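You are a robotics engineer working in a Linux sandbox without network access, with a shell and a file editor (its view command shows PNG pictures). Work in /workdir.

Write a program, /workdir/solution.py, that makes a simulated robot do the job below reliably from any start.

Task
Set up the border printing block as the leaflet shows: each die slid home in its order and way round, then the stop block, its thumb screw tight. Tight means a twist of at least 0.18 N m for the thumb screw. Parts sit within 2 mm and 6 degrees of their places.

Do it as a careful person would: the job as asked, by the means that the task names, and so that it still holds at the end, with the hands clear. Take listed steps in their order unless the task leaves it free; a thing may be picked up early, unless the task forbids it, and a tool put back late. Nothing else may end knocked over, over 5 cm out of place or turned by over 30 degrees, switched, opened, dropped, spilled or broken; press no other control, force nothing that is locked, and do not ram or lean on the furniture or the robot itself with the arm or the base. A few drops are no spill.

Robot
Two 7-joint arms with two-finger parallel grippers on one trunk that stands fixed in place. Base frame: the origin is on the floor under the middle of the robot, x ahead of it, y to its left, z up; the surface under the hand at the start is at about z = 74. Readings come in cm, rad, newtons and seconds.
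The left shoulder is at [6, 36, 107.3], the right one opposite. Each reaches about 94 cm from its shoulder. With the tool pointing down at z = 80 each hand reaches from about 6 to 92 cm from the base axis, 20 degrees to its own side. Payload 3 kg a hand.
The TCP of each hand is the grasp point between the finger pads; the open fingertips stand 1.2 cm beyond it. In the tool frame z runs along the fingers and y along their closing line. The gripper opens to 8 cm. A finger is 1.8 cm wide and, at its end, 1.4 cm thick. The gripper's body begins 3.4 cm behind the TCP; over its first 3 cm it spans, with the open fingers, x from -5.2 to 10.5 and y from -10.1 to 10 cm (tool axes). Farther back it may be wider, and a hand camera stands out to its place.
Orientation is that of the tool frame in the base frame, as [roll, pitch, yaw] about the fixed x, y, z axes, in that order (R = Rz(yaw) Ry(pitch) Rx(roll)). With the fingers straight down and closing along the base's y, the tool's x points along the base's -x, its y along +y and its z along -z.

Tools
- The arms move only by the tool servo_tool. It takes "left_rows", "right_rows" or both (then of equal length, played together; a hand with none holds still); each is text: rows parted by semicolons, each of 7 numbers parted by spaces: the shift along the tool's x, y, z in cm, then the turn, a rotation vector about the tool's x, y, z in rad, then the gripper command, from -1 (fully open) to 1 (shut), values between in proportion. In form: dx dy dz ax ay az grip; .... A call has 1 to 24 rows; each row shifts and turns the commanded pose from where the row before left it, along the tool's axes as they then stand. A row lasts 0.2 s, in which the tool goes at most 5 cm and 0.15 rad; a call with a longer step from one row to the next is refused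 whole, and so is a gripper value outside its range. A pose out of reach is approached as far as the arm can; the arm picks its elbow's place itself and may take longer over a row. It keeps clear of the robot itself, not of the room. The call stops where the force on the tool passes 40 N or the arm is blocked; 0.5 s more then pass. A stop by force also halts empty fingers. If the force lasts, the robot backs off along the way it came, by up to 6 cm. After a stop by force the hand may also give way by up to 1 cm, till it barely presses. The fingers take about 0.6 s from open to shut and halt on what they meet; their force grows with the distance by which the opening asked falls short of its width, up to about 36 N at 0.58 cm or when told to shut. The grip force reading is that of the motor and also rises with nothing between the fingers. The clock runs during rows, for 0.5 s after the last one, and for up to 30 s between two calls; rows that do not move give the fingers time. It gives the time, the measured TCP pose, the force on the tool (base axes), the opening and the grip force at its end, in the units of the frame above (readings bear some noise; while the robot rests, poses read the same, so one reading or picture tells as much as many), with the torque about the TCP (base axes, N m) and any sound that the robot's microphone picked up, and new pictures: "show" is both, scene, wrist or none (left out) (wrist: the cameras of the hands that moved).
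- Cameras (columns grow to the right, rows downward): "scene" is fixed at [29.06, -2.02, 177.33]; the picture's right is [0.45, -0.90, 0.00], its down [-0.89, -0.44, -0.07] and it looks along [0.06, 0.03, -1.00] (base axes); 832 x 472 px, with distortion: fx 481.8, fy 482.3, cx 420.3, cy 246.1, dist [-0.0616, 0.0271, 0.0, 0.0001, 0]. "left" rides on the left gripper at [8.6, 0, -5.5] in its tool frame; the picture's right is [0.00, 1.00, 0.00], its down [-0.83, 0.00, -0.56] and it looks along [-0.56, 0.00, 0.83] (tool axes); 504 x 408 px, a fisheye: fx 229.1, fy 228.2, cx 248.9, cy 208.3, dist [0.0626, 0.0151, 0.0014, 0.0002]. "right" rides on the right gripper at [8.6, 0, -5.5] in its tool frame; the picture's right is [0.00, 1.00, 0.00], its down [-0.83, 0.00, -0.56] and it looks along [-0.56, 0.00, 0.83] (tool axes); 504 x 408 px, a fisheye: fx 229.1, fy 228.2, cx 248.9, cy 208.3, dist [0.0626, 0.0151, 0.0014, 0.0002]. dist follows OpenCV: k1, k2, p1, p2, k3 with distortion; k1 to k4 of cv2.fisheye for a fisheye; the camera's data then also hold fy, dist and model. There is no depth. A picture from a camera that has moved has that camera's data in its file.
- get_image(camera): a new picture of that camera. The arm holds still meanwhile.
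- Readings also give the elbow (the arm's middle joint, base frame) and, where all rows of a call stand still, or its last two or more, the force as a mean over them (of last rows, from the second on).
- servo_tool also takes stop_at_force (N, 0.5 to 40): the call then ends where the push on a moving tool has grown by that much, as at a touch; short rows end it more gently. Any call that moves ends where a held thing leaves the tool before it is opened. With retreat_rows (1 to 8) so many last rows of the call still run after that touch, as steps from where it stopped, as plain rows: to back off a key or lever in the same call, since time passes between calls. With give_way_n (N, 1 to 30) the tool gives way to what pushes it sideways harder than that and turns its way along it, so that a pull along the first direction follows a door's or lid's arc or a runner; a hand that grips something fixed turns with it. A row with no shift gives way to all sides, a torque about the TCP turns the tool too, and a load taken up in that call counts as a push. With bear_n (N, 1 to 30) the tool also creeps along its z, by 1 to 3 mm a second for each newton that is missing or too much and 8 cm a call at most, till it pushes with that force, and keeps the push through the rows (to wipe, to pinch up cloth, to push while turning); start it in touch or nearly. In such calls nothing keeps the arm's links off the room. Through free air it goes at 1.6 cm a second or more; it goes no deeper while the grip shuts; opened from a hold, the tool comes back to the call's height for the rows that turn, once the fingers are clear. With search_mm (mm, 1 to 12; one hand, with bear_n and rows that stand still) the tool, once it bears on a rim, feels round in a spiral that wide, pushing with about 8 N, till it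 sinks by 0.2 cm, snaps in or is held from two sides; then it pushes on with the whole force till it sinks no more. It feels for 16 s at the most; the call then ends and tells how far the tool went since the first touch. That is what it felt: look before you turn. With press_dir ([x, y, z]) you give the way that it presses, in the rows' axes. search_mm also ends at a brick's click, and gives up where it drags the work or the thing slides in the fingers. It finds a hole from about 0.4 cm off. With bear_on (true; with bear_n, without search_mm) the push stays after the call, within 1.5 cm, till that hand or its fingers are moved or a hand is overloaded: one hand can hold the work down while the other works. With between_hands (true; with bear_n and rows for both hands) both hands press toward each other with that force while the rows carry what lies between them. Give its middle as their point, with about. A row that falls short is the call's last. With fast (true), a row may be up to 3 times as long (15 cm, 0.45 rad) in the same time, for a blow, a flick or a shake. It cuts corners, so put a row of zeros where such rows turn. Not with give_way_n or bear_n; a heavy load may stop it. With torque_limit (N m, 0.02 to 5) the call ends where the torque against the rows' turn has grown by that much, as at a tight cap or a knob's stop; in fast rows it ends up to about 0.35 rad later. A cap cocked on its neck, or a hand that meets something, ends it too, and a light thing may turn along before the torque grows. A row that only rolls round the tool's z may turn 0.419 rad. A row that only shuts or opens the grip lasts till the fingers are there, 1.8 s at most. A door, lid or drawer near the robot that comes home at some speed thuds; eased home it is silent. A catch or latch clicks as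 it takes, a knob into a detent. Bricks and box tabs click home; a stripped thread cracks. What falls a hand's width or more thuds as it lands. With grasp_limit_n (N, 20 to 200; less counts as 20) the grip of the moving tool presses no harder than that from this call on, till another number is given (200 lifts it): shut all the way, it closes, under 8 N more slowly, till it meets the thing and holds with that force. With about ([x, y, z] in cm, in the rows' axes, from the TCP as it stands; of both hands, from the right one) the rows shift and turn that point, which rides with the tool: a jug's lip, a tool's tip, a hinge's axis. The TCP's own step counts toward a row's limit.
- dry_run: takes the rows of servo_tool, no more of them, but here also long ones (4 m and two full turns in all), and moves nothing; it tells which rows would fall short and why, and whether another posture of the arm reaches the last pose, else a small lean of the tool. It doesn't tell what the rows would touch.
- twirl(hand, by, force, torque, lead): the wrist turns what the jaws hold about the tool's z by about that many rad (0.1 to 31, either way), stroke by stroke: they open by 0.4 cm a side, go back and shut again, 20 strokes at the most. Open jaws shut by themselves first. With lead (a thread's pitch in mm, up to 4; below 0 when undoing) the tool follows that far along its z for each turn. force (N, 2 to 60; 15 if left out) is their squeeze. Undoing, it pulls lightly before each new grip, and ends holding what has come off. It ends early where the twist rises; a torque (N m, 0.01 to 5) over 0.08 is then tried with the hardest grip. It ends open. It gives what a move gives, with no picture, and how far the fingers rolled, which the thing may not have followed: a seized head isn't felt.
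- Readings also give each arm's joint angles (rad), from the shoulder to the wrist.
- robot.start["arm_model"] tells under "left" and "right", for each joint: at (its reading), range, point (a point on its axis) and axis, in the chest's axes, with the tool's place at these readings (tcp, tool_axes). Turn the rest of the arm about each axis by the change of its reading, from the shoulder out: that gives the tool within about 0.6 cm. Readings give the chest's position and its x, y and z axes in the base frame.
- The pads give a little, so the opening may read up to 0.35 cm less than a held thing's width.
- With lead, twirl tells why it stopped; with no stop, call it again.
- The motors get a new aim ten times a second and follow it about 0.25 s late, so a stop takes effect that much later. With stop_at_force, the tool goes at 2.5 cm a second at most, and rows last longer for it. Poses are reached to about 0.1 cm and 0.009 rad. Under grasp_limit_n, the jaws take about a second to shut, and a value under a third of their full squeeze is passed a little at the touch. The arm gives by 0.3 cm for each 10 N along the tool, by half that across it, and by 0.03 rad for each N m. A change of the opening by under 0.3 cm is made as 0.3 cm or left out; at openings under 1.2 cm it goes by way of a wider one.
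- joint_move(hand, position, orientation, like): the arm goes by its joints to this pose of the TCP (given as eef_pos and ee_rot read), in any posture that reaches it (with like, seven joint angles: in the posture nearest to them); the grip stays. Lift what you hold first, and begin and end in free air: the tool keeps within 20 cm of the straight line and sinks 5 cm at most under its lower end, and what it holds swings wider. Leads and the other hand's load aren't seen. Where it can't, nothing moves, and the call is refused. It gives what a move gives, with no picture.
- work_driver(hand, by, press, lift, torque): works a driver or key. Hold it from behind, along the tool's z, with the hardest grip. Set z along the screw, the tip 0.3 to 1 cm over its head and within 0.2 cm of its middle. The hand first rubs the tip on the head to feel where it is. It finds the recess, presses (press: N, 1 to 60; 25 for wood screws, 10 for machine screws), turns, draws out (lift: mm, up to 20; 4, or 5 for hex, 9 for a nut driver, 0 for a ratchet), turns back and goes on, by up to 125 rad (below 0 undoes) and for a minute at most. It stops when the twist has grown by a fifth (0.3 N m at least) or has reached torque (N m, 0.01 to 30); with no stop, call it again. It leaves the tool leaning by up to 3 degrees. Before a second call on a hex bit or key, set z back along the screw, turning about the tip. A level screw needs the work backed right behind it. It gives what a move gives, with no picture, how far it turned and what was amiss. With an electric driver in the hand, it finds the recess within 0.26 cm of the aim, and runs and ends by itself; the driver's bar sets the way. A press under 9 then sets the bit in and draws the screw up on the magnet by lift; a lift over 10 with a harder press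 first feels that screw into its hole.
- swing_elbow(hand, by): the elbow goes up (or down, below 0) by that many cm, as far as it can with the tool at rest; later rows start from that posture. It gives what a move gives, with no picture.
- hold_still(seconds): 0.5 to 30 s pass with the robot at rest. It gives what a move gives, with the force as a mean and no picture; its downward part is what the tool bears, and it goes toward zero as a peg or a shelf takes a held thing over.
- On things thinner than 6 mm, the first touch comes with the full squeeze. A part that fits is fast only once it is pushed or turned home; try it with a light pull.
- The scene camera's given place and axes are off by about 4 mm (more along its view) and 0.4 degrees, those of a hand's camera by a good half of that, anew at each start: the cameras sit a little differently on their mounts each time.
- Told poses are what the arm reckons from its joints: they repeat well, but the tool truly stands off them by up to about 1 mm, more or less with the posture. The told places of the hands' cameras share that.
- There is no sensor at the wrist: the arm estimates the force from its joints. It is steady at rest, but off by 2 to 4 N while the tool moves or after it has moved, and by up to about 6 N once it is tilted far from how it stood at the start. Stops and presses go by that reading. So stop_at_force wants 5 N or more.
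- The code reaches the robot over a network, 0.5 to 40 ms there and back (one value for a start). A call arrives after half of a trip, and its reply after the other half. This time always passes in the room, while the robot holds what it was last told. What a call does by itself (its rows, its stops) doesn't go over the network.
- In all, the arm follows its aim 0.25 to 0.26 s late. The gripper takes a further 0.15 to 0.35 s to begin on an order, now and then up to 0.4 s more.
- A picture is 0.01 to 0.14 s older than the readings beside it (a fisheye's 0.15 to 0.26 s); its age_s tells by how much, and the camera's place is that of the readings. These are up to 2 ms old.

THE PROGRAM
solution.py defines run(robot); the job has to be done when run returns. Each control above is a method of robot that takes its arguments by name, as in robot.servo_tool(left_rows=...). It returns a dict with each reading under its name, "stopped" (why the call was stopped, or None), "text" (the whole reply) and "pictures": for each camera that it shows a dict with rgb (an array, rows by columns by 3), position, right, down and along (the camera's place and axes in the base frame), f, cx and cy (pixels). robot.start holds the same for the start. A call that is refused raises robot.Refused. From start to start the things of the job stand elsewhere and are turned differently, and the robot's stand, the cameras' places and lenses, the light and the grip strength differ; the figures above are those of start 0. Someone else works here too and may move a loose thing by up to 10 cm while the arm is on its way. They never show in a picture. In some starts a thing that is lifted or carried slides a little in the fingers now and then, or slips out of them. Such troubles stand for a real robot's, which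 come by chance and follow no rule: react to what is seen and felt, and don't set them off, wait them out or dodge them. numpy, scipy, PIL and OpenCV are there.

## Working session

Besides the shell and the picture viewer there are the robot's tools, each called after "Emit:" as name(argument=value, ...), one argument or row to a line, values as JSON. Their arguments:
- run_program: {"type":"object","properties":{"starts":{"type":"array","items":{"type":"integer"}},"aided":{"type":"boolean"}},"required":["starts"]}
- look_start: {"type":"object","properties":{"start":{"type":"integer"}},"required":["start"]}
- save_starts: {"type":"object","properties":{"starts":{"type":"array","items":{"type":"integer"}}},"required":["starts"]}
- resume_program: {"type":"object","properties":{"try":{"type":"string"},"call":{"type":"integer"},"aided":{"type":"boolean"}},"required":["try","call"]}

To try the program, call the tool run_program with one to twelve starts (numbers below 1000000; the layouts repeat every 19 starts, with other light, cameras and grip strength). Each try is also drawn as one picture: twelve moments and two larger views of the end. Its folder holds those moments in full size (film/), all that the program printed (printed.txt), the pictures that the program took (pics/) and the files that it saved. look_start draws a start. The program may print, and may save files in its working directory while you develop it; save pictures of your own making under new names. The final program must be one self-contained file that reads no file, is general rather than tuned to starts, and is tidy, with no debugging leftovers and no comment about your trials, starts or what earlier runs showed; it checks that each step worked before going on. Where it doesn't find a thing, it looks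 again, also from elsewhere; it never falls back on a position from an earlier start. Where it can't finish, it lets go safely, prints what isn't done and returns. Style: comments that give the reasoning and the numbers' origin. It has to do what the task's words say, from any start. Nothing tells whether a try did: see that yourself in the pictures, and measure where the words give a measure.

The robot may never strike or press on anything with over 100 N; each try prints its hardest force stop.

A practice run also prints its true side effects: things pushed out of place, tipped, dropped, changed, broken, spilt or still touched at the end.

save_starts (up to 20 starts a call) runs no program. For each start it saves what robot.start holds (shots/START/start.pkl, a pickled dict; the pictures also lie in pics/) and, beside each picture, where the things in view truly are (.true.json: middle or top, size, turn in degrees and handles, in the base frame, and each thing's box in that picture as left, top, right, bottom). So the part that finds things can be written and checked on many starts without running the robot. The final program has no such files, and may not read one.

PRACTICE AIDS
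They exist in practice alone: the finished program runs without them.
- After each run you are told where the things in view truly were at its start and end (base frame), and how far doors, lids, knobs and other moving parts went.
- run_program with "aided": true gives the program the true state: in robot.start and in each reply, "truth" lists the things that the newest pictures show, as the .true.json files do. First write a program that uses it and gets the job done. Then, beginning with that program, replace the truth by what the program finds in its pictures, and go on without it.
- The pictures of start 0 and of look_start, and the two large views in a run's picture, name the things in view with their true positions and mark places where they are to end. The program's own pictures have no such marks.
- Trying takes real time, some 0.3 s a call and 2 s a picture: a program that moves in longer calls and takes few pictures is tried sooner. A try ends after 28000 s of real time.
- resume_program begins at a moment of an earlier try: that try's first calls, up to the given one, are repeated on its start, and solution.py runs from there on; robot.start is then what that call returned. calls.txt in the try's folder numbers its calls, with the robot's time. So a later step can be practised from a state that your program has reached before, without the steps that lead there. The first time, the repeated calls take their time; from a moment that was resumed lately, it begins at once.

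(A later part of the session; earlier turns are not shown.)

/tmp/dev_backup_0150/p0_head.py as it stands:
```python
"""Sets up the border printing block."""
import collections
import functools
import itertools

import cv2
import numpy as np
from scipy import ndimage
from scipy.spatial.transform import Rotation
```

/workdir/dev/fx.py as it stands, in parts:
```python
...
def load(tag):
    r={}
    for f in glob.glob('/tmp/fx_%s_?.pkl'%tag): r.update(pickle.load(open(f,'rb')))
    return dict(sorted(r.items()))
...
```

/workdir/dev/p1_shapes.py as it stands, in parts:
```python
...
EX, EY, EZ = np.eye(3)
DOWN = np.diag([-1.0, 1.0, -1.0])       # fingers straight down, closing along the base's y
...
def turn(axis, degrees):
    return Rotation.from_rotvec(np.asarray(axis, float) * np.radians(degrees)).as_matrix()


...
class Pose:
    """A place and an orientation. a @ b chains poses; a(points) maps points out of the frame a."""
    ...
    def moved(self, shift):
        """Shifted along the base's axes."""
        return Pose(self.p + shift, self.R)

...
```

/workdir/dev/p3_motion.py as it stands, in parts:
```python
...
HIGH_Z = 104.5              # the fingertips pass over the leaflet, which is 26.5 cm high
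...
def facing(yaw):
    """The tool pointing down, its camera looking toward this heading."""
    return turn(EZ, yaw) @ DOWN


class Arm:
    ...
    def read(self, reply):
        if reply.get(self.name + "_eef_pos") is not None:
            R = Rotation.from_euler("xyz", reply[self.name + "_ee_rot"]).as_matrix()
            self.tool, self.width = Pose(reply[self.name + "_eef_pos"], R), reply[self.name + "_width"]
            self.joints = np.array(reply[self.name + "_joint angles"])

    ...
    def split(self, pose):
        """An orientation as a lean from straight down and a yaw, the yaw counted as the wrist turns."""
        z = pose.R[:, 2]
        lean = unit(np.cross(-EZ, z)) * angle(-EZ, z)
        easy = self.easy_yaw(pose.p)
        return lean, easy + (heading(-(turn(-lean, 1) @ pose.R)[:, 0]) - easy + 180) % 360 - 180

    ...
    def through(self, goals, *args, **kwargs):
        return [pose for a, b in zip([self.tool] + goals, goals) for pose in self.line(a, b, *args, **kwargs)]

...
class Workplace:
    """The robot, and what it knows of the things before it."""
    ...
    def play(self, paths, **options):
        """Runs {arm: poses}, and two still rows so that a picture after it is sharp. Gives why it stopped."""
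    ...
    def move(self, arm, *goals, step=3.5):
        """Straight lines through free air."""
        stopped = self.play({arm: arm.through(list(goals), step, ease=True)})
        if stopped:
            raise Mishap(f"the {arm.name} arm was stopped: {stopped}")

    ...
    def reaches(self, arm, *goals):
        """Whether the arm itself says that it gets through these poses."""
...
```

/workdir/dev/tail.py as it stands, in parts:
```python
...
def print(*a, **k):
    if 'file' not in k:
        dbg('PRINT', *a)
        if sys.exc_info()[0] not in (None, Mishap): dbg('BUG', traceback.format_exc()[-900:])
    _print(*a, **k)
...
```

View /workdir/runs/040_start219/film.png

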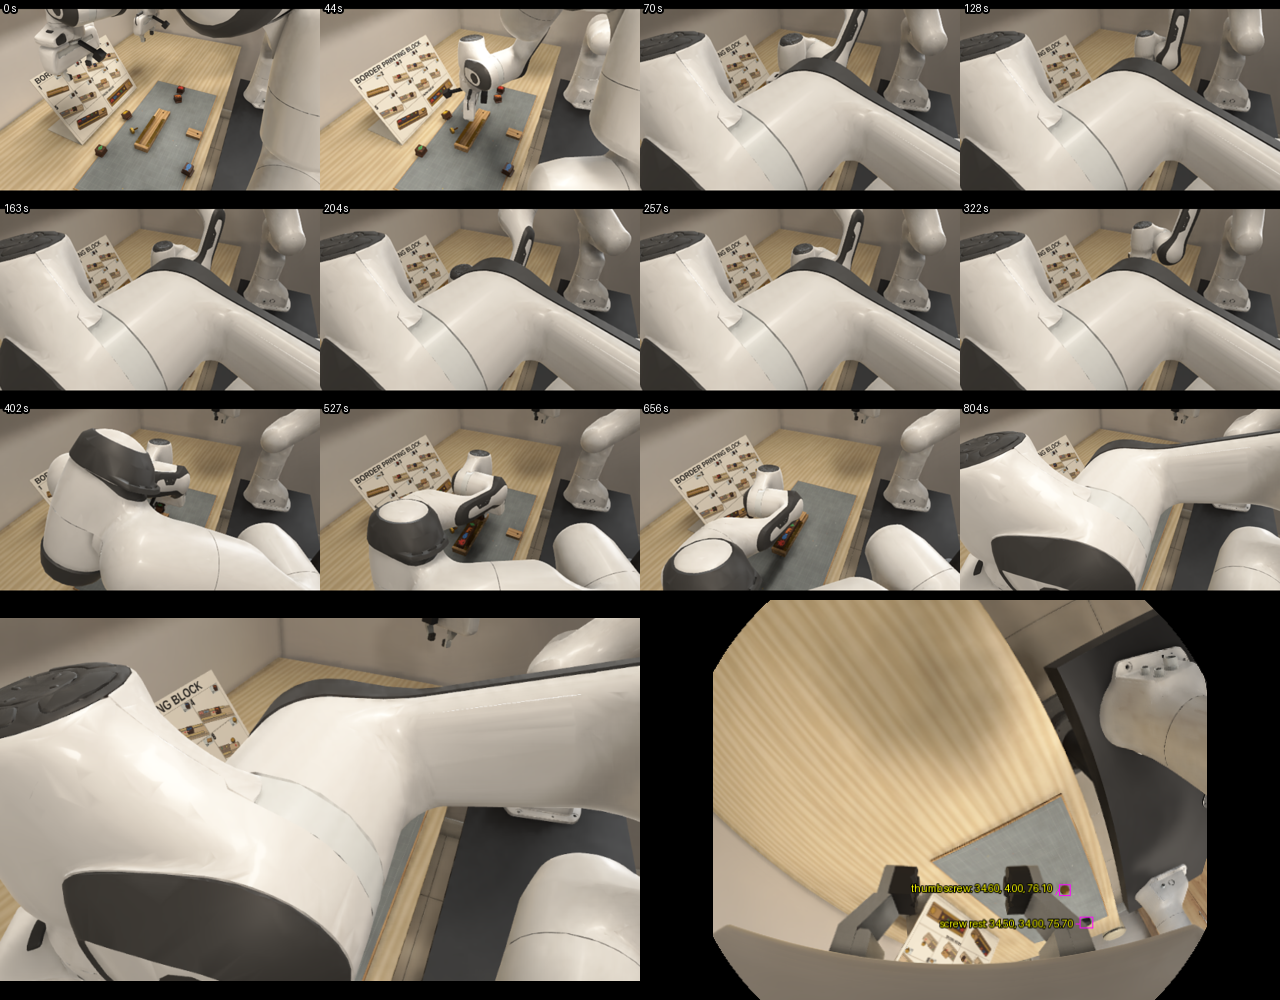

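```bash
cd /workdir; cat dev/p3_motion.py | sed -n 1,275p
```

```text
# --------------------------------------------------------------------------------------------------
# Moving
# --------------------------------------------------------------------------------------------------

CARRY_Z = MAT_Z + 8.7       # a part hangs up to 3.5 cm under the TCP, and the filled holder is 4.3 high
HIGH_Z = 104.5              # the fingertips pass over the leaflet, which is 26.5 cm high


class Mishap(Exception):
    """A step did not work out; the job goes on from a fresh look."""


def facing(yaw):
    """The tool pointing down, its camera looking toward this heading."""
    return turn(EZ, yaw) @ DOWN


class Arm:
    """One arm: its last readings, what it holds, and which poses suit it."""

    def __init__(self, name, start):
        self.name, self.side = name, 1 if name == "left" else -1
        self.shoulder = np.array([6, 36 * self.side, 107.3])
        self.park = Pose((34, 50 * self.side, HIGH_Z), facing(-55 * self.side))     # watching the work
        self.opening = 8.0          # as asked; 0 is a full squeeze
        self.holds = None           # name of the part between the fingers ...
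        self.grasp = None           # ... its pose in the tool frame ...
        self.grip_width = None      # ... and the opening that it gave
        self.read(start)
        self.easy_joints = self.joints

    def read(self, reply):
        if reply.get(self.name + "_eef_pos") is not None:
            R = Rotation.from_euler("xyz", reply[self.name + "_ee_rot"]).as_matrix()
            self.tool, self.width = Pose(reply[self.name + "_eef_pos"], R), reply[self.name + "_width"]
            self.joints = np.array(reply[self.name + "_joint angles"])

    def parked(self):
        return np.linalg.norm(self.tool.p - self.park.p) < 1

    def shape(self):
        return hand_shape(round(float(self.width), 1))

    def easy_yaw(self, point):
        """The tool's yaw with the last joint in the middle of its range (from the arm's model)."""
        return heading(point - self.shoulder) - 45 * self.side

    def split(self, pose):
        """An orientation as a lean from straight down and a yaw, the yaw counted as the wrist turns."""
        z = pose.R[:, 2]
        lean = unit(np.cross(-EZ, z)) * angle(-EZ, z)
        easy = self.easy_yaw(pose.p)
        return lean, easy + (heading(-(turn(-lean, 1) @ pose.R)[:, 0]) - easy + 180) % 360 - 180

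    def strain(self, pose):
        """0 for an easy pose, more toward the arm's limits, infinite beyond them.

        The last joint turns 164 degrees each way, and the elbow can add a few. The wrist lies 20.7 cm
        behind the TCP and gets 80.6 cm from the shoulder.
        """
        twist = abs(self.split(pose)[1] - self.easy_yaw(pose.p))
        stretch = np.linalg.norm(pose((0, 0, -20.7)) - self.shoulder)
        across = -pose.p[1] * self.side
        if twist > 170 or stretch > 79.5 or across > 27:
            return np.inf
        return (max(twist - 110, 0) / 30 + max(stretch - 70, 0) / 6 + max(36 - stretch, 0) / 8
                + max(across - 10, 0) / 15)

    def line(self, a, b, step, turn_step=7.8, ease=False):
        """Poses from a to b, at most step cm and turn_step degrees apart (a row takes 5 and 8.6)."""
        (lean_a, yaw_a), (lean_b, yaw_b) = self.split(a), self.split(b)
        shift, lean, yaw = b.p - a.p, lean_b - lean_a, yaw_b - yaw_a
        rows = max(np.linalg.norm(shift) / step, (abs(yaw) + np.linalg.norm(lean)) / turn_step)
        speeds = np.ones(max(int(np.ceil(rows)), 1))
        if ease:
            speeds = np.r_[0.3, 0.65, speeds, 0.65, 0.3]
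        return [Pose(a.p + shift * t, turn(lean_a + lean * t, 1) @ facing(yaw_a + yaw * t))
                for t in np.cumsum(speeds) / speeds.sum()]

    def through(self, goals, *args, **kwargs):
        return [pose for a, b in zip([self.tool] + goals, goals) for pose in self.line(a, b, *args, **kwargs)]

    def rows(self, poses):
        """Rows are relative. They count from the measured pose, so that the arm's errors don't add up."""
        steps = [a.inv() @ b for a, b in zip([self.tool] + poses, poses)]
        return "; ".join(" ".join("%.5f" % v for v in (*s.p, *rotvec(s.R), 1 - self.opening / 4)) for s in steps)


class Workplace:
    """The robot, and what it knows of the things before it."""

    def __init__(self, robot):
        self.robot = robot
        self.arms = [Arm(name, robot.start) for name in ("left", "right")]
        self.things = {}
        self.mounts = {arm.name: np.zeros(6) for arm in self.arms}

    def other(self, arm):
        return self.arms[arm is self.arms[0]]

    def note(self, reply):
        """Takes in the readings of a call, and raises a Mishap if a part has left the fingers."""
        for arm in self.arms:
            arm.read(reply)
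            if arm.holds:
                self.things[arm.holds] = arm.tool @ arm.grasp
        stopped = reply.get("stopped") or ""
        for arm in self.arms:
            said = "left the tool" in stopped and f"{self.other(arm).name} hand" not in stopped
            if arm.holds and (said or arm.width < 0.5 * arm.grip_width):
                name, arm.holds = arm.holds, None
                pose = self.things[name]        # it is looked for right under where it was
                self.things[name] = standing(SHAPES[name], np.r_[pose.p[:2], MAT_Z], pose.R)
                raise Mishap(f"the {name} slipped out")
        return stopped

    def play(self, paths, **options):
        """Runs {arm: poses}, and two still rows so that a picture after it is sharp. Gives why it stopped."""
        count = max(len(poses) for poses in paths.values()) + 2
        for first in range(0, count, 24):
            rows = {arm.name + "_rows": arm.rows((poses + poses[-1:] * count)[first:min(first + 24, count)])
                    for arm, poses in paths.items()}
            stopped = self.note(self.robot.servo_tool(**rows, **options))
            if stopped:
                return stopped
        return None

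    def move(self, arm, *goals, step=3.5):
        """Straight lines through free air."""
        stopped = self.play({arm: arm.through(list(goals), step, ease=True)})
        if stopped:
            raise Mishap(f"the {arm.name} arm was stopped: {stopped}")

    def creep(self, arm, goal, step=0.45, force=8):
        """A straight line that ends at a touch; the force reading is off by up to 4 N. True if it touched."""
        return bool(self.play({arm: arm.through([goal], step, 2, ease=True)}, stop_at_force=force))

    def settle(self, arm, goal):
        """Goes to a pose nearby and takes out what the joints' friction leaves of the way."""
        if not self.creep(arm, goal, 0.3) and np.linalg.norm(goal.p - arm.tool.p) > 0.04:
            self.creep(arm, goal, 0.3)

    def fingers(self, arm, opening):
        arm.opening = float(np.clip(opening, 0, 8))
        self.note(self.robot.servo_tool(**{arm.name + "_rows": arm.rows([arm.tool])}))

    def twirl(self, arm, **how):
        """Gives why it stopped. Its last stroke may be over half a turn, so the wrist goes back the same way."""
        before = arm.joints[6]
        stopped = self.note(self.robot.twirl(hand=arm.name, **how))
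        back = np.degrees(before - arm.joints[6])
        self.play({arm: [arm.tool @ Pose(R=turn(EZ, a)) for a in np.linspace(0, back, int(abs(back) / 7) + 2)]})
        return stopped

    def look(self, arm):
        picture = self.robot.get_image(camera=arm.name)["pictures"][arm.name]
        return View(picture, arm.name, [(a.shape(), a.tool) for a in self.arms], self.mounts, self.things)

    def clearance(self, arm, tool, opening, skip=()):
        """The room (cm) that the hand has in this pose, beyond a margin for what is not known exactly."""
        hand, other = hand_shape(round(opening, 1)), self.other(arm)
        local = np.vstack([hand.edge, hand.face])
        if arm.holds and arm.holds not in skip:
            local = np.vstack([local, arm.grasp(SHAPES[arm.holds].edge)])
        points, margin = tool(local), np.where(local[:, 2] > -1.6, 0.1, 0.4)
        room = (points[:, 2] - ground_height(self.things["mat"], points) - margin).min()
        obstacles = [(SHAPES[n], pose, 0.4 if n == "leaflet" else 0) for n, pose in self.things.items()
                     if n not in ("mat", arm.holds, *skip)]
        if "hand" not in skip:
            obstacles.append((other.shape(), other.tool, 1))
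        for shape, pose, extra in obstacles:
            q = pose.inv()(points)
            near = ((q > shape.low - 3) & (q < shape.high + 3)).all(1)
            if near.any():
                room = min(room, (shape.distance(q[near]) - margin[near] - extra).min())
        return room

    def reaches(self, arm, *goals):
        """Whether the arm itself says that it gets through these poses."""
        poses = arm.through(list(goals), 100, 80)
        try:
            reply = self.robot.dry_run(**{arm.name + "_rows": arm.rows(poses)})
        except self.robot.Refused:
            return False
        return not reply.get(arm.name + " hand would fall short")

    def route(self, arm, goal):
        """A way to a pose in free air, round the leaflet and the other hand; None if there is none."""
        start, opening = arm.tool, max(arm.opening, arm.width)
        inward = unit((self.things["mat"].p - EX * 8 - goal.p) * (1, 1, 0))
        away = -self.things["leaflet"].R[:, 1]
        routes = [[goal]]
        for shift in (4 * EZ, 6 * away, 6 * away + 5 * EZ, 12 * away + 8 * EZ, 12 * inward + 8 * EZ):
            routes += [[goal.moved(shift), goal], [start.moved(shift), goal],
                       [start.moved(shift), goal.moved(shift), goal]]
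        routes.append([Pose((*p.p[:2], HIGH_Z + 4), p.R) for p in (start, goal)] + [goal])
        least = min(0.3, *(self.clearance(arm, pose, opening) - 0.1 for pose in (start, goal)))
        for route in routes:
            if (all(self.clearance(arm, pose, opening) > least for pose in arm.through(route, 2.5))
                    and self.reaches(arm, *route)):
                return route
        return None

    def travel(self, arm, goal):
        """Goes to a pose in free air; by way of the parking place if the arm's posture bars the way."""
        route = self.route(arm, goal)
        if route is None:
            self.park(arm)
            route = self.route(arm, goal)
        if route is None:
            raise Mishap(f"the {arm.name} hand has no free way")
        self.move(arm, *route)

    def rise(self, arm):
        """Draws the tool back along the fingers, clear of what is between them, and up to carrying height."""
        back = arm.tool @ Pose(-2.5 * EZ)
        if arm.tool.p[2] < CARRY_Z - 0.3 or np.linalg.norm(arm.tool.p - self.other(arm).tool.p) < 5:
            self.move(arm, back, back.moved(EZ * max(CARRY_Z - back.p[2], 0)), step=2)

    def park(self, arm):
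        """Takes the hand to its own side, and the arm out of a posture that is near the joints' ends."""
        if not arm.parked():
            self.rise(arm)
            route = self.route(arm, arm.park)
            if route:
                self.move(arm, *route)
            else:       # as high as it gets, since a move by the joints may sink by 5 cm
                self.move(arm, arm.tool.moved(EZ * max(HIGH_Z + 4 - arm.tool.p[2], 0)))
        if not arm.parked() or np.abs(arm.joints - arm.easy_joints)[[0, 2]].max() > 1.2:
            angles = Rotation.from_matrix(arm.park.R).as_euler("xyz")
            self.note(self.robot.joint_move(hand=arm.name, position=arm.park.p.tolist(),
                                            orientation=angles.tolist(), like=arm.easy_joints.tolist()))

    def visit(self, arm, goal):
        """Travels to a pose with the other arm out of the way."""
        self.park(self.other(arm))
        self.travel(arm, goal)

    def look_at(self, point, height, yaws=None, arms=None):
        """Takes a picture of a point from about this height above it, with the first of the yaws that suits."""
        found = []
        for arm in arms or self.arms:
            choice = yaws or arm.easy_yaw(point) + np.array([0, 45, -45, 90, -90])
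            for (rank, yaw), back in itertools.product(enumerate(choice), (0, 4, 8)):
                R, homeward = facing(yaw), unit((arm.shoulder - point) * (1, 1, 0))
                pose = Pose(point + EZ * height + (R[:, 0] + homeward / 2) * back, R)
                cost = arm.strain(pose) + 0.5 * rank + back / 5 + 0.4 * arm.parked()
                found.append((cost, arm, pose))
        for cost, arm, pose in sorted(found, key=lambda f: f[0]):
            if cost < np.inf and self.clearance(arm, pose, 8, ["hand"]) > 0.5:
                self.park(self.other(arm))
                if self.reaches(arm, pose):
                    self.travel(arm, pose)
                    return self.look(arm)
        raise Mishap("there is no place to look from")
```

```bash
cd /workdir; grep -n "^class \|    def " dev/p4_job.py | tr '\n' ' ' | sed 's/    def //g' | cut -c1-3000; echo; awk '/def put_down/,/def shove/' dev/p4_job.py | head -70; awk '/def hand_over/,0' dev/p4_job.py
```

```text
13:class Bench(Workplace): 16:__init__(self, robot): 21:overview(self, nearer=0): 33:surroundings(self, point=None, reach=14): 41:find_fixtures(self): 66:calibrate(self, arm): 85:read_order(self): 96:prepare(self): 109:in_holder(self, name): 112:held(self, name): 115:seated(self, name): 126:misfit(self, name): 135:track_holder(self, views, sigmas=FLAT, pushed=0): 141:    carry(holder):      # what is in it goes along 144:    rated(start, bonus=0): 165:with_seated(self, name, views, fits): 185:spot(self, name, views, area, passes=(False, True)): 196:survey(self, views=None): 208:search(self, name): 226:track(self, name, views, pushed=0): 312:class Handler(Bench): 315:helper(self): 319:ready(self, name): 323:in_bay(self, name): 330:onward(self, name, arm, tool): 337:options(self, name, lying, change=0.4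): 349:free_places(self, arm, name, grasp, worst=2): 370:plan(self, name, change=0.4): 395:shove(self, name): 424:approach(self, name): 454:grip(self, arm, name, grasp): 463:take(self, name, plan): 469:lift(self, plan): 478:check_grasp(self, arm, views=None): 487:let_go(self, arm): 492:put_down(self, arm): 515:class Job(Handler): 518:__init__(self, robot): 523:is_home(self, name): 532:sight(self, arm, pushed=0): 538:inspect(self, name, pushed): 545:lower(self, arm, place, grasp): 547:    aligned(height): 574:slide(self, arm, place): 599:fit_block(self, name): 617:hand_over(self, giver, taker): 622:    meeting(screw, back=0): 626:    viewing(screw): 663:over_thread(self): 667:insert_screw(self, arm): 669:    aligned(depth): 675:    depth(): 704:hold_holder(self, arm): 706:    seat(height): 718:tighten(self, driver, helper): 720:    on_head(height): 725:    grip_at(height): 759:check_all(self): 771:fit_screw(self, name): 785:recover(self): 794:persist(self, step, done, goes): 810:fit(self, name): 820:withdraw(self): 829:undone(self): 832:run(self): 

    def put_down(self, arm):
        """Sets what the hand holds on a free part of the mat."""
        name = arm.holds
        self.park(self.other(arm))
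        places = (tool for worst in range(3)
                  for tool in itertools.islice(self.free_places(arm, name, arm.grasp, worst), 6))
        tool = next((tool for tool in places if self.reaches(arm, tool.moved(EZ * 6), tool)), None)
        if tool is None:
            raise Mishap(f"there is no place to put the {name} down")
        self.travel(arm, tool.moved(EZ * 6))
        self.move(arm, tool.moved(EZ * 1.5), step=1.5)
        self.creep(arm, tool, 0.2, 7)
        self.let_go(arm)


# --------------------------------------------------------------------------------------------------
# The job
# --------------------------------------------------------------------------------------------------

# The fingertips end 0.2 cm short of the head's underside, so that they never meet the stop block.
BY_HEAD = Grasp(Pose((NECK + 1.4) * EZ, DOWN), 2 * HEAD_RADIUS, 0, True)


class Job(Handler):
    """Fits the parts one after the other, each checked in a picture before the next is begun."""

    def __init__(self, robot):
        super().__init__(robot)
        self.tight = False
        self.goes = collections.Counter()

    def is_home(self, name):
        """The task allows 2 mm and 6 degrees. The screw can't be too low, as the stop block bears it."""
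        if not self.seated(name):
            return False
        shift, turned = self.misfit(name)
        if name == "screw":
            return self.tight and max(*np.abs(shift[:2]), shift[2]) < 0.2 and turned < 6
        return np.abs(shift).max() < 0.2 and turned < 6

    def sight(self, arm, pushed=0):
        """Measures the held part and the holder in one picture, so that the camera's errors cancel."""
        views = self.check_grasp(arm)
        self.track_holder(views, pushed=pushed)
        return views

    def inspect(self, name, pushed):
        """Looks at the holder from above and measures a part that has been slid along it."""
        point = (self.things[name].p + self.things["holder"].p) / 2
        arm = min(self.arms, key=Arm.parked)
        views = [self.look_at(point, 10, [arm.split(arm.tool)[1], arm.easy_yaw(point)], [arm])]
        self.track(name, views, pushed)

    def lower(self, arm, place, grasp):
        """Brings the held part over a place in the bay, sets it down there and grips it anew."""
        def aligned(height):
            return (self.things["holder"] @ place @ arm.grasp.inv()).moved(EZ * height)

        name = arm.holds
        for height, go in ((4.3, self.visit), (1.5, self.move)):        # over the dies; then over the lips
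            for _ in range(3):
                go(arm, aligned(height))
                self.sight(arm)
                if np.linalg.norm(aligned(height).p - arm.tool.p) < 0.6:
                    break
        if self.clearance(arm, aligned(0.2), arm.width + 0.8, [name]) < -0.1:
            raise Mishap(f"the {name} has slid too far in the fingers")
        # The bay's walls, 3 mm high, leave 1.3 mm a side. If the part lands on one, it is tried beside that.
        for aside in (0, 0.12, -0.12, 0.24, -0.24):
            self.settle(arm, aligned(0.7).moved(self.things["holder"].R[:, 1] * aside))
    def hand_over(self, giver, taker):
        """The giver, holding the shank, offers the head; the taker grips it along its fingers."""
        lean = 90 - angle(giver.grasp.R[:, 2], EZ) / 2      # both lean alike, cameras down and outward
        R = turn(EX, -giver.side * lean) @ facing(-90 * giver.side)

        def meeting(screw, back=0):
            axis, level = screw.R[:, 2], facing(-90 * taker.side)[:, 1]
            return Pose(screw(BY_HEAD.tool.p + back * EZ), tool_axes(unit(level - axis * (level @ axis)), -axis))

        def viewing(screw):
            """Two places for the taker's camera, 7 cm apart so that they tell the distance."""
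            return meeting(screw, 6.5).moved(-6 * EX), meeting(screw, 3)

        # Between the robot and the holder, and as low as there is room, in case the screw drops.
        x, y, _ = self.things["holder"].p
        places = ((10, np.clip(y, -4, 4)), (10, 0), (4, 0), (16, 0), (4, 6), (4, -6))
        self.park(taker)
        for (nearer, aside), z in itertools.product(places, np.arange(MAT_Z + 7, MAT_Z + 22, 1.5)):
            offer = Pose((x - nearer, aside, z) - R @ giver.grasp.p, R)
            poses = *viewing(offer @ giver.grasp), meeting(offer @ giver.grasp)
            if (self.clearance(giver, offer, 1) > 0.8 and self.reaches(giver, offer)
                    and all(self.clearance(taker, pose, 5, ["hand", "screw"]) > 0.8 for pose in poses)):
                self.travel(giver, offer)
                if self.reaches(taker, *poses):
                    break
        else:
            raise Mishap("the hands find no place to meet")
        # The giver's camera sees the screw from behind and in shade; the taker's has the head full face.
        taker.opening = 5
        for _ in range(3):
            expected, views = self.things["screw"], []
            for pose in viewing(expected):
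                self.travel(taker, pose)
                views.append(self.look(taker))
            self.check_grasp(giver, views)
            if np.linalg.norm(meeting(self.things["screw"]).p - meeting(expected).p) < 0.5:
                break
        self.move(taker, meeting(self.things["screw"], 2), step=1)
        self.creep(taker, meeting(self.things["screw"]), 0.3)
        self.grip(taker, "screw", BY_HEAD)
        giver.holds = None
        self.fingers(giver, 2.5)
        clear = (giver.tool @ Pose(-8 * EZ)).moved(EY * 4 * giver.side)
        self.move(giver, giver.tool @ Pose(-2.5 * EZ), clear, step=2)
        self.park(giver)

    def over_thread(self):
        """The driving hand's orientation: upright, the camera outside the open end, clear of the helper."""
        return facing(heading(-self.things["holder"].R[:, 0]))

    def insert_screw(self, arm):
        """Lowers the screw through the stop block until its tip stands in the mouth of the thread."""
        def aligned(depth):
            """The tool's pose that has the screw upright, its tip this deep in the stop block's hole."""
            axis = self.over_thread() @ arm.grasp.R[:, 2]
            R = toward(axis, EZ) @ self.over_thread()
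            return Pose(self.things["stop"]((STOP_HOLE, 0, STOP_HEIGHT / 2 - depth)) - R @ arm.grasp(TIP * EZ), R)

        def depth():
            return aligned(0).p[2] - arm.tool.p[2]

        self.check_grasp(arm)
        for height, go in ((3, self.visit), (0.8, self.move)):
            for _ in range(3):
                go(arm, aligned(-height))
                self.things["stop"] = fit_seated(self.sight(arm), "stop", [self.things["stop"]])[1]
                if np.linalg.norm(aligned(-height).p - arm.tool.p) < 0.4:
                    break
        # The hole leaves the shank 0.7 mm a side. The picture is about that good across the line of sight,
        # and worse along it, so the tip dabs at points 1 mm apart, the likeliest first, until it goes in.
        dabs = [np.array([x + y % 2 / 2, y * 0.87, 0]) / 10 for x in range(-4, 4) for y in (0, 1, -1)]
        for dab in sorted(dabs, key=lambda dab: np.linalg.norm(dab * (1, 1.5, 0))):
            self.settle(arm, aligned(-0.35).moved(self.over_thread() @ dab))
            self.creep(arm, arm.tool.moved(-1.2 * EZ), 0.15, 7)
            if depth() > 0.5:
                break
            self.move(arm, arm.tool.moved(0.4 * EZ), step=0.4)
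        # The stop block is loose, so the shank can draw its hole over the thread.
        offset = self.things["holder"](HOLE * EX) - self.things["stop"](STOP_HOLE * EX)
        if depth() > 0.5:
            self.creep(arm, arm.tool.moved(offset * (1, 1, 0) - EZ * (STOP_HEIGHT + 0.3 - depth())), 0.15, 7)
        if depth() < STOP_HEIGHT - 0.4:
            raise Mishap("the screw does not go through the stop block")
        arm.holds = None
        self.fingers(arm, 2 * HEAD_RADIUS + 1.4)
        self.move(arm, arm.tool.moved(2 * EZ), step=1)

    def hold_holder(self, arm):
        """Grips the holder at its closed end, the camera outward, so that it cannot turn with the screw."""
        def seat(height):
            return (self.things["holder"] @ Pose((-10, 0, 1.75), DOWN)).moved(EZ * height)

        arm.opening = 8
        self.travel(arm, seat(6.5))
        self.track_holder([self.look(arm)])
        self.move(arm, seat(4), step=1.5)
        self.creep(arm, seat(0))
        self.fingers(arm, 0)
        if abs(arm.width - 5.6) > 0.4:
            raise Mishap("the fingers did not close on the holder")

    def tighten(self, driver, helper):
        """Turns the screw down with the tool's axis on the screw's, while the other hand holds the holder."""
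        def on_head(height):
            """The grasp of the screw that is this far above its seat."""
            seat = self.things["holder"] @ self.places["screw"]
            return Pose(seat(BY_HEAD.tool.p + height * EZ), self.over_thread())

        def grip_at(height):
            driver.opening = 2 * HEAD_RADIUS + 1.4
            self.move(driver, on_head(height))
            self.settle(driver, on_head(height))

        driver.opening = 2 * HEAD_RADIUS + 1.4
        self.visit(driver, on_head(2.8))
        self.hold_holder(helper)
        self.move(driver, on_head(2.8), step=1)
        if not self.track("screw", [self.look(driver)]) or not self.seated("screw"):
            raise Mishap("the screw is not in its hole")
        self.move(driver, on_head(2.1), step=1)
        self.creep(driver, on_head(0.3), 0.3)
        # It has 6 turns of 1 mm to go, and each call makes 2. The twist is felt to about 0.1 N m, so 0.3 is
        # asked for the task's 0.18; and in case it was felt too early, one more call follows, and five in all.
        felt = 0
        for count in range(1, 8):
            grip_at(0.2)
            stopped = self.twirl(driver, by=12.5, force=15, torque=0.3, lead=1.0)
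            if stopped and "twist" not in stopped and "too hard" not in stopped:
                raise Mishap(f"the screw can't be turned: {stopped}")
            felt += bool(stopped or felt)
            if felt >= 2 and count >= 5:
                break
        if felt:
            # A last nip in the full grip, until the pads slip on the knurl: the most that the fingers can give.
            grip_at(0.05)
            self.fingers(driver, 0)
            self.tight = abs(driver.width - 2 * HEAD_RADIUS) < 0.3
            self.play({driver: driver.through([driver.tool.nudged(0.25 * np.eye(6)[5])], 1, 2)})
        self.let_go(driver)
        self.let_go(helper)
        self.park(helper)

    def check_all(self):
        """Measures every part from both sides of the block; from there the screw's height shows to 1 mm."""
        point, along = self.things["holder"].p, heading(self.things["holder"].R[:, 0])
        views = [self.look_at(point, 11, list(along + yaw + np.array([0, 30, -30, 60, -60]))) for yaw in (90, -90)]
        self.track_holder(views)
        self.things.update({name: self.things["holder"] @ place for name, place in self.places.items()})
        for name in self.places:
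            heights = np.arange(0, 1.3, 0.2) if name == "screw" else [0]
            score, self.things[name] = fit_seated(views, name, [self.things[name].moved(z * EZ) for z in heights])
            if score < 0.4:     # it is not there
                del self.things[name]

    def fit_screw(self, name):
        """One go at the screw. If it already stands in its hole, it only has to be turned."""
        helper = self.helper()
        driver = self.other(helper)
        plan = None if self.seated(name) else self.approach(name)
        if plan:
            self.take(name, plan)
            if not self.lift(plan):
                return
            self.hand_over(helper, driver)
            self.insert_screw(driver)
        self.tighten(driver, helper)
        self.check_all()

    def recover(self):
        """After a mishap: draws the empty hands back, and puts down a part that is held in the air."""
        for arm in sorted(self.arms, key=lambda arm: bool(arm.holds)):
            if arm.holds and self.things[arm.holds].p[2] > MAT_Z + FLOOR + 1:
                self.rise(arm)
                self.put_down(arm)
            elif not arm.parked():
                self.let_go(arm)

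    def persist(self, step, done, goes):
        """Repeats a step until it has worked. A refused call or a fit that breaks down is a mishap too."""
        trouble = False
        for _ in range(goes):
            try:
                if trouble:
                    self.recover()
                trouble = False
                step()
                if done():
                    return True
            except Exception as mishap:
                trouble = True
                print("Trouble:", mishap)
        return False

    def fit(self, name):
        """One go at a part. Other things may have been moved too, so every third go starts from a survey."""
        self.goes[name] += 1
        if self.goes[name] % 3 == 0:
            self.survey()
        if name == "screw":
            self.fit_screw(name)
        else:
            self.fit_block(name)

    def withdraw(self):
        """Parks the arms. What could not be put away is lowered until it touches, and let go there."""
        for arm in sorted(self.arms, key=lambda arm: not arm.holds):
            if arm.holds:
                self.creep(arm, arm.tool.moved(EZ * (TABLE_Z + 1.3 - arm.tool.p[2])), force=7)
                self.let_go(arm)
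            if "leaflet" in self.things:
                self.park(arm)

    def undone(self):
        return [name for name in PARTS if name not in self.places or not self.is_home(name)]

    def run(self):
        """A part that has fallen may need three goes to be stood upright again, hence as many as 15."""
        if self.persist(self.prepare, lambda: True, 3):
            fitted = (self.persist(lambda: self.fit(name), lambda: self.is_home(name), 15) for name in self.places)
            if not all(fitted):
                self.persist(self.recover, lambda: True, 1)
            elif self.undone():     # a second look, before a part that was home is given up
                self.persist(self.check_all, lambda: True, 1)
        self.persist(self.withdraw, lambda: True, 2)
        undone = ", ".join(self.undone())
        print("Not in place or not tight: " + undone if undone else "The block is set up.")


def run(robot):
    Job(robot).run()
```

```bash
cd /workdir; grep -E "JOINTS|joint_move|PRINT" runs/040_start219/dev.txt | cut -c1-130 | head -40; python3 - <<'EOF'
import pickle
s=pickle.load(open('/workdir/shots/219/start.pkl','rb'))
m=s['arm_model']['left']
print(m)
EOF
grep -l "blocked" runs/0[234]*/dev.txt | tr '\n' ' '
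```

```text
[44 82] PRINT The leaflet shows: lotus, fish, elephant, leaf, sun
[58 133] PRINT Trouble: the lotus slipped out
[200 380] JOINTS servo_tool left [2.049, -1.061, -1.756, 2.196, -1.23, 1.147, -1.3]
[209 394] JOINTS servo_tool left [2.14, -1.227, -1.937, 2.145, -1.457, 1.093, -2.103]
[218 410] JOINTS servo_tool left [2.676, -1.115, -1.943, 2.173, -1.354, 0.997, -0.014]
[228 428] JOINTS servo_tool left [2.608, -1.087, -1.955, 2.231, -1.368, 0.993, -0.031]
[240 447] JOINTS servo_tool left [2.637, -1.058, -1.895, 1.878, -1.14, 1.15, 0.026]
[249 461] JOINTS servo_tool left [2.78, -1.192, -1.888, 1.658, -1.204, 1.241, -0.67]
[258 474] JOINTS servo_tool left [2.857, -1.361, -1.958, 1.773, -1.943, 1.342, -1.129]
[267 491] JOINTS servo_tool left [2.587, -1.168, -1.848, 2.63, -1.747, 1.607, -0.244]
[276 503] JOINTS servo_tool left [2.094, -1.403, -1.724, 2.723, -1.642, 1.356, -0.628]
[285 518] JOINTS servo_tool left [2.562, -1.456, -1.696, 2.171, -1.541, 1.4, 0.009]
[295 534] JOINTS servo_tool left [2.602, -1.422, -1.803, 2.149, -1.571, 1.302, 0.014]
[305 552] JOINTS servo_tool left [2.358, -1.351, -1.662, 2.321, -1.473, 1.351, -0.051]
[314 560] JOINTS servo_tool left [2.506, -1.37, -1.752, 2.559, -1.609, 1.306, -1.262]
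[320 570] PRINT Trouble: the stop slipped out
[326 578] JOINTS servo_tool left [2.464, -1.328, -1.597, 2.581, -1.464, 1.354, -0.4]
[335 591] JOINTS servo_tool left [2.545, -1.401, -1.874, 2.524, -1.716, 1.255, -1.239]
[344 608] JOINTS servo_tool left [2.62, -1.415, -1.826, 2.136, -1.574, 1.285, 0.021]
[353 624] JOINTS servo_tool left [2.56, -1.37, -1.717, 2.183, -1.485, 1.339, 0.01]
[363 630] JOINTS servo_tool left [2.271, -1.325, -1.648, 2.215, -1.417, 1.361, 0.113]
[374 638] JOINTS servo_tool left [2.346, -1.396, -1.768, 2.187, -1.543, 1.309, -0.721]
[383 657] JOINTS servo_tool left [2.368, -1.461, -1.845, 2.154, -1.627, 1.281, -1.487]
[392 670] JOINTS servo_tool left [2.368, -1.292, -1.81, 2.19, -1.477, 1.222, 1.656]
[401 686] JOINTS servo_tool left [2.061, -1.461, -2.04, 2.597, -1.909, 0.538, 0.168]
[401 686] PRINT Trouble: the screw slipped out
[421 703] JOINTS servo_tool left [1.742, -0.719, -1.426, 2.136, -0.761, 1.248, 0.658]
[437 734] JOINTS servo_tool left [2.597, -0.744, -1.84, 2.386, -1.054, 0.855, 0.588]
[446 746] JOINTS servo_tool left [2.723, -0.963, -2.037, 2.32, -1.347, 0.852, -0.141]
[450 755] PRINT Trouble: the left arm was stopped: stopped in row 19 (left hand): the arm was blocked (hand on something outside);
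[468 755] PRINT Trouble: there is no place to put the screw down
[486 755] PRINT Trouble: there is no place to put the screw down
[504 755] PRINT Trouble: there is no place to put the screw down
[522 755] PRINT Trouble: there is no place to put the screw down
[540 755] PRINT Trouble: there is no place to put the screw down
[558 755] PRINT Trouble: there is no place to put the screw down
[576 755] PRINT Trouble: there is no place to put the screw down
[594 755] PRINT Trouble: there is no place to put the screw down
[612 755] PRINT Trouble: there is no place to put the screw down
[630 755] PRINT Trouble: there is no place to put the screw down
{'at': [0.20141, 0.17698, 0.10559, 1.87029, -0.02147, 1.09502, 0.31468], 'range': [[-2.86234, 2.86234], [-1.72788, 1.72788], [-2.86234, 2.86234], [0.10472, 3.03687], [-2.86234, 2.86234], [-0.57596, 3.12414], [-3.64774, 2.07694]], 'point': [[6.0, 36.0, 0.0], [6.0, 36.0, 0.0], [11.45, 34.89, 31.11], [19.19, 32.42, 29.66], [55.3, 20.85, 19.42], [55.3, 20.85, 19.42], [63.67, 18.12, 8.72]], 'axis': [[0.0, 0.0, -1.0], [0.2, 0.9798, 0.0], [-0.1725, 0.0352, -0.9844], [0.3005, 0.9536, -0.0185], [-0.8454, 0.2753, 0.4577], [0.3098, 0.9508, 0.0005], [-0.0005, -0.0003, 1.0]], 'slides': [False, False, False, False, False, False, False], 'tcp': [63.68, 18.13, -1.28], 'tool_axes': [[-1.0, 0.0004, -0.0005], [0.0004, 1.0, 0.0003], [0.0005, 0.0003, -1.0]]}
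runs/040_start219/dev.txt 
```

```bash
cd /workdir; ls runs/040_start219; sed -n 186,192p runs/040_start219/calls.txt | cut -c1-200; python3 - <<'EOF'
import glob,re,ast,collections,os
rows=[]
for d in sorted(glob.glob('/workdir/runs/0[234]*_start*')):
    if not os.path.exists(d+'/dev.txt'): continue
    t=open(d+'/dev.txt').read(); s=int(d.split('start')[1]); mx={'left':0,'right':0}; m2={'left':0,'right':0}
    for h,q in re.findall(r'JOINTS \w+ (\w+) (\[.*\])',t):
        q=ast.literal_eval(q); mx[h]=max(mx[h],abs(q[0])); m2[h]=max(m2[h],abs(q[2]))
    rows.append((s%19,s,mx['left'],mx['right'],t.count('] joint_move'),t.count('] dry ')))
print(len(rows))
by=collections.defaultdict(list)
for r in rows: by[r[0]].append('%d:L%.1f/R%.1f/j%d/d%d'%r[1:])
for k in sorted(by): print(k,' '.join(by[k]))
EOF
grep -h "joint_move" runs/0[234]*/dev.txt | head -8 | cut -c1-150
```

```text
calls.txt
dev.txt
film
film.png
pics
printed.txt
solution.py
views.pkl
186 357.0 s servo_tool
187 358.9 s servo_tool
188 362.4 s servo_tool
189 363.4 s servo_tool
190 366.7 s servo_tool
191 366.8 s dry_run
192 366.8 s dry_run
57
0 57:L2.9/R2.6/j2/d0 57:L2.9/R2.8/j0/d1 76:L2.9/R2.8/j0/d0
1 58:L2.7/R2.6/j4/d0 58:L2.6/R0.0/j3/d0
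2 59:L2.9/R2.4/j0/d49 59:L2.9/R0.0/j0/d2 230:L0.0/R0.0/j0/d0
3 60:L2.7/R0.0/j0/d0 60:L2.9/R2.7/j0/d79 231:L1.7/R2.6/j1/d0
4 61:L2.8/R1.7/j3/d18
5 62:L2.8/R0.0/j0/d8 62:L2.8/R0.0/j0/d8
6 63:L2.1/R0.0/j1/d10 82:L2.8/R0.0/j0/d12 291:L2.9/R0.0/j0/d8
7 64:L2.9/R2.7/j1/d0 83:L2.8/R0.0/j0/d2 102:L2.8/R2.7/j0/d2
8 65:L2.0/R0.0/j2/d0 84:L2.6/R0.0/j1/d0 217:L2.8/R0.0/j0/d8
9 66:L2.9/R2.7/j0/d4 85:L2.9/R2.7/j0/d2
10 67:L2.6/R1.4/j1/d21 67:L2.8/R0.0/j1/d26 86:L2.8/R1.4/j1/d24 219:L2.9/R0.0/j1/d263
11 68:L0.2/R0.0/j1/d52 87:L2.1/R0.0/j1/d0 258:L2.0/R0.0/j1/d0 296:L2.0/R0.0/j1/d0
12 69:L2.8/R2.7/j1/d14 88:L2.8/R2.6/j0/d0 202:L2.0/R2.6/j1/d0
13 70:L0.0/R2.8/j0/d1 89:L2.9/R2.9/j1/d1 298:L0.0/R2.9/j0/d0
14 52:L2.9/R2.6/j8/d3 52:L2.0/R0.0/j1/d0 71:L2.0/R1.4/j1/d0 90:L2.8/R0.0/j1/d0
15 53:L2.8/R1.4/j1/d19 72:L2.9/R0.0/j1/d23 91:L2.8/R1.4/j2/d54 243:L2.8/R0.0/j1/d20
16 54:L2.0/R0.0/j1/d0 73:L2.0/R2.7/j1/d0 92:L2.0/R1.7/j1/d0
17 55:L2.6/R2.6/j3/d0 74:L2.6/R0.0/j2/d0 93:L0.0/R0.0/j0/d0
18 56:L2.9/R2.6/j0/d8 75:L2.0/R0.0/j1/d0 94:L2.0/R0.0/j1/d0 265:L2.9/R0.0/j0/d7
[30 62] joint_move left [0.29, -0.95, -0.7, 2.77, -0.58, 1.25, -0.92]
[198 355] joint_move right [-0.63, -0.77, 0.16, 2.81, 0.12, 1.09, -1.52]
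[610 1037] joint_move right [-0.63, -0.77, 0.16, 2.81, 0.12, 1.09, -1.52]
[637 1081] joint_move right [-0.63, -0.77, 0.16, 2.81, 0.12, 1.09, -1.52]
[681 1165] joint_move right [-0.63, -0.77, 0.16, 2.81, 0.12, 1.09, -1.52]
[708 1210] joint_move right [-0.63, -0.77, 0.16, 2.81, 0.12, 1.09, -1.52]
[735 1254] joint_move right [-0.63, -0.77, 0.16, 2.81, 0.12, 1.09, -1.52]
[779 1337] joint_move right [-0.63, -0.77, 0.16, 2.81, 0.12, 1.09, -1.52]
```

```bash
cd /workdir; cat dev/p0_head.py dev/p1_shapes.py dev/p2_vision.py dev/p3_motion.py > solution.py; cat >> solution.py <<'EOF'

def run(robot):
    w = Workplace(robot); L, R = w.arms
    last = {}
    note = w.note
    def n2(r):
        last.update(r); return note(r)
    w.note = n2
    def show(t, a=L): print(t, np.round(a.joints, 2).tolist(), np.round(last[a.name + '_elbow']).tolist(), np.round(a.tool.p).tolist())
    def go(t, *goals, a=L):
        try: w.move(a, *goals)
        except Mishap as m: print('  ', str(m)[30:90])
        show(t, a)
    def jm(a, like, pose=None):
        pose = pose or a.park
        try: w.note(robot.joint_move(hand=a.name, position=pose.p.tolist(), orientation=Rotation.from_matrix(pose.R).as_euler('xyz').tolist(), like=list(map(float, like))))
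        except robot.Refused as e: print('refused', str(e)[:150])
        show('jm', a)
    for x, y in ((58, 10), (58, -10), (38, -10), (38, 10)):
        w.play({a: a.through([Pose((x, y + 20 * a.side, HIGH_Z), DOWN)], 4, ease=True) for a in w.arms})
    w.play({a: a.through([a.park], 4, ease=True) for a in w.arms}); show('park'); show('park', R)
    easy = L.joints.copy()
    for branch in (0, 1):
        if branch: jm(L, [-2.2, 0.95, 2.0, *easy[3:]])
        for lean, at, yaw in ((90, (38.9, 1.1), 76.5), (45, (51, 9), -164)):
            go('over', Pose((*at, 86), facing(yaw)))
            Rr = turn(EX, -lean) @ facing(-90)
            offer = Pose((34.5, 4, 90), Rr)
            print('dry', w.reaches(L, offer)); go('offer %d' % lean, offer)
            back = Pose((40, 10, 88), facing(-90))
            print('dry', w.reaches(L, back)); go('back', back)
            go('up', L.tool.moved(EZ * (108 - L.tool.p[2])))
            go('park', L.park)
            jm(L, [-2.2, 0.95, 2.0, *easy[3:]] if branch else easy)
EOF
```

```text
(no output)
```

Emit:
run_program(
  starts=[219],
  aided=true,
)

```text
start 219: the program ran to its end; ended at 116 s after 40 calls; force stops 0; side effects: none; picture: runs/041_start219/film.png
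truly, at the start (base frame, cm): lotus die middle [43.0, -22.9, 76.2], turned 176.0 degrees; fish die middle [25.5, 19.0, 76.2], turned 81.0 degrees; elephant die middle [42.0, -15.8, 76.2], turned -142.0 degrees; leaf die middle [57.5, 24.4, 76.2], turned 180.0 degrees; sun die middle [58.7, 4.0, 76.1], turned -105.0 degrees; stop block middle [28.4, 2.1, 75.5], turned 179.0 degrees; thumb screw middle [51.2, 10.2, 76.1], turned -84.0 degrees; printing block leaflet middle [75.7, 3.1, 87.3], turned -92.0 degrees; die holder middle [44.5, 6.0, 76.0], turned -90.0 degrees; grey project board middle [41.5, 6.0, 74.4], turned -90.0 degrees; screw rest middle [34.5, 34.0, 75.7], turned -90.0 degrees
truly, at the end (base frame, cm): lotus die middle [43.0, -22.9, 76.2], turned 176.0 degrees; fish die middle [25.5, 19.0, 76.2], turned 81.0 degrees; elephant die middle [42.0, -15.8, 76.2], turned -142.0 degrees; leaf die middle [57.5, 24.4, 76.2], turned 180.0 degrees; sun die middle [58.7, 4.0, 76.1], turned -105.0 degrees; stop block middle [28.4, 2.1, 75.5], turned 179.0 degrees; thumb screw middle [51.2, 10.2, 76.1], turned -84.0 degrees; screw rest middle [34.5, 34.0, 75.7], turned -90.0 degrees
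park [0.13, -0.86, -0.56, 2.78, -0.45, 1.18, -1.03] [-13.0, 43.0, 133.0] [34.0, 50.0, 105.0]
park [0.04, -0.82, -0.48, 2.79, -0.39, 1.15, -1.09] [-12.0, -40.0, 134.0] [34.0, -50.0, 105.0]
over [1.11, 0.2, -0.28, 2.47, 0.12, 0.49, 2.07] [14.0, 25.0, 137.0] [39.0, 1.0, 86.0]
dry True
offer 90 [0.43, 0.26, -0.04, 2.74, 1.96, 1.53, -3.01] [21.0, 29.0, 136.0] [35.0, 4.0, 90.0]
dry True
back [0.55, 0.01, 0.1, 2.64, 0.0, 0.49, -0.92] [13.0, 31.0, 139.0] [40.0, 10.0, 88.0]
up [0.61, -0.37, 0.04, 2.44, 0.02, 1.08, -0.94] [3.0, 38.0, 140.0] [40.0, 10.0, 108.0]
park [-0.01, -0.81, -0.44, 2.8, -0.35, 1.13, -1.12] [-12.0, 39.0, 134.0] [34.0, 50.0, 104.0]
jm [0.12, -0.86, -0.56, 2.78, -0.45, 1.18, -1.04] [-13.0, 43.0, 133.0] [34.0, 50.0, 105.0]
over [1.02, 0.32, -0.46, 2.31, 0.27, 0.56, -2.51] [18.0, 24.0, 135.0] [51.0, 9.0, 86.0]
dry True
offer 45 [0.96, -0.06, -0.19, 2.71, 1.77, 0.54, -2.45] [11.0, 32.0, 139.0] [34.0, 4.0, 90.0]
dry True
back [0.83, 0.02, -0.17, 2.64, 0.01, 0.49, -0.93] [13.0, 31.0, 139.0] [40.0, 10.0, 88.0]
up [0.87, -0.38, -0.2, 2.44, -0.08, 1.08, -0.85] [5.0, 40.0, 140.0] [40.0, 10.0, 108.0]
park [0.2, -0.89, -0.62, 2.78, -0.51, 1.2, -0.98] [-13.0, 45.0, 132.0] [34.0, 50.0, 105.0]
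jm [0.14, -0.86, -0.57, 2.78, -0.46, 1.18, -1.02] [-13.0, 43.0, 133.0] [34.0, 50.0, 105.0]
jm [-2.38, 1.43, 2.17, 2.7, -0.96, 1.68, -0.55] [-11.0, 62.0, 116.0] [34.0, 50.0, 104.0]
over [-1.38, -0.32, 2.25, 2.45, 0.48, 0.54, 1.81] [10.0, 20.0, 136.0] [39.0, 1.0, 86.0]
dry True
offer 90 [-1.84, -0.41, 2.29, 2.76, 2.11, 1.79, -2.9] [17.0, 21.0, 134.0] [35.0, 4.0, 90.0]
dry True
back [-1.55, -0.03, 2.21, 2.64, 0.05, 0.48, -0.96] [13.0, 30.0, 139.0] [40.0, 10.0, 88.0]
up [-1.76, 0.48, 2.48, 2.43, -0.32, 1.12, -0.66] [9.0, 46.0, 138.0] [40.0, 10.0, 108.0]
park [-2.58, 1.19, 2.26, 2.74, -0.81, 1.46, -0.7] [-14.0, 56.0, 124.0] [34.0, 50.0, 104.0]
jm [-2.55, 1.21, 2.24, 2.73, -0.83, 1.48, -0.68] [-13.0, 57.0, 123.0] [34.0, 50.0, 104.0]
over [-0.74, 0.95, 1.31, 2.22, -1.17, 1.03, -1.58] [31.0, 48.0, 124.0] [51.0, 9.0, 86.0]
dry True
offer 45 [-0.95, 0.92, 1.2, 2.67, -1.7, 0.04, 0.16] [28.0, 53.0, 124.0] [35.0, 4.0, 90.0]
dry True
back [-0.94, 0.66, 1.49, 2.56, -0.99, 0.81, -0.23] [24.0, 47.0, 132.0] [40.0, 10.0, 88.0]
up [-1.25, 0.82, 2.1, 2.38, -0.7, 1.33, -0.34] [19.0, 53.0, 132.0] [40.0, 10.0, 108.0]
park [-2.34, 1.48, 2.16, 2.7, -0.99, 1.72, -0.53] [-11.0, 63.0, 115.0] [34.0, 50.0, 105.0]
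jm [-2.38, 1.43, 2.17, 2.7, -0.97, 1.68, -0.55] [-11.0, 62.0, 116.0] [34.0, 50.0, 105.0]
```

```bash
cd /workdir; sed -n 447,451p runs/040_start219/calls.txt; cat > solution.py <<'EOF'
def run(robot):
    print(robot.start["text"][:900])
    robot.get_image(camera="left"); robot.get_image(camera="right")
EOF
```

```text
447 749.9 s servo_tool
448 749.9 s dry_run
449 750.0 s dry_run
450 755.0 s servo_tool
451 755.2 s dry_run
```

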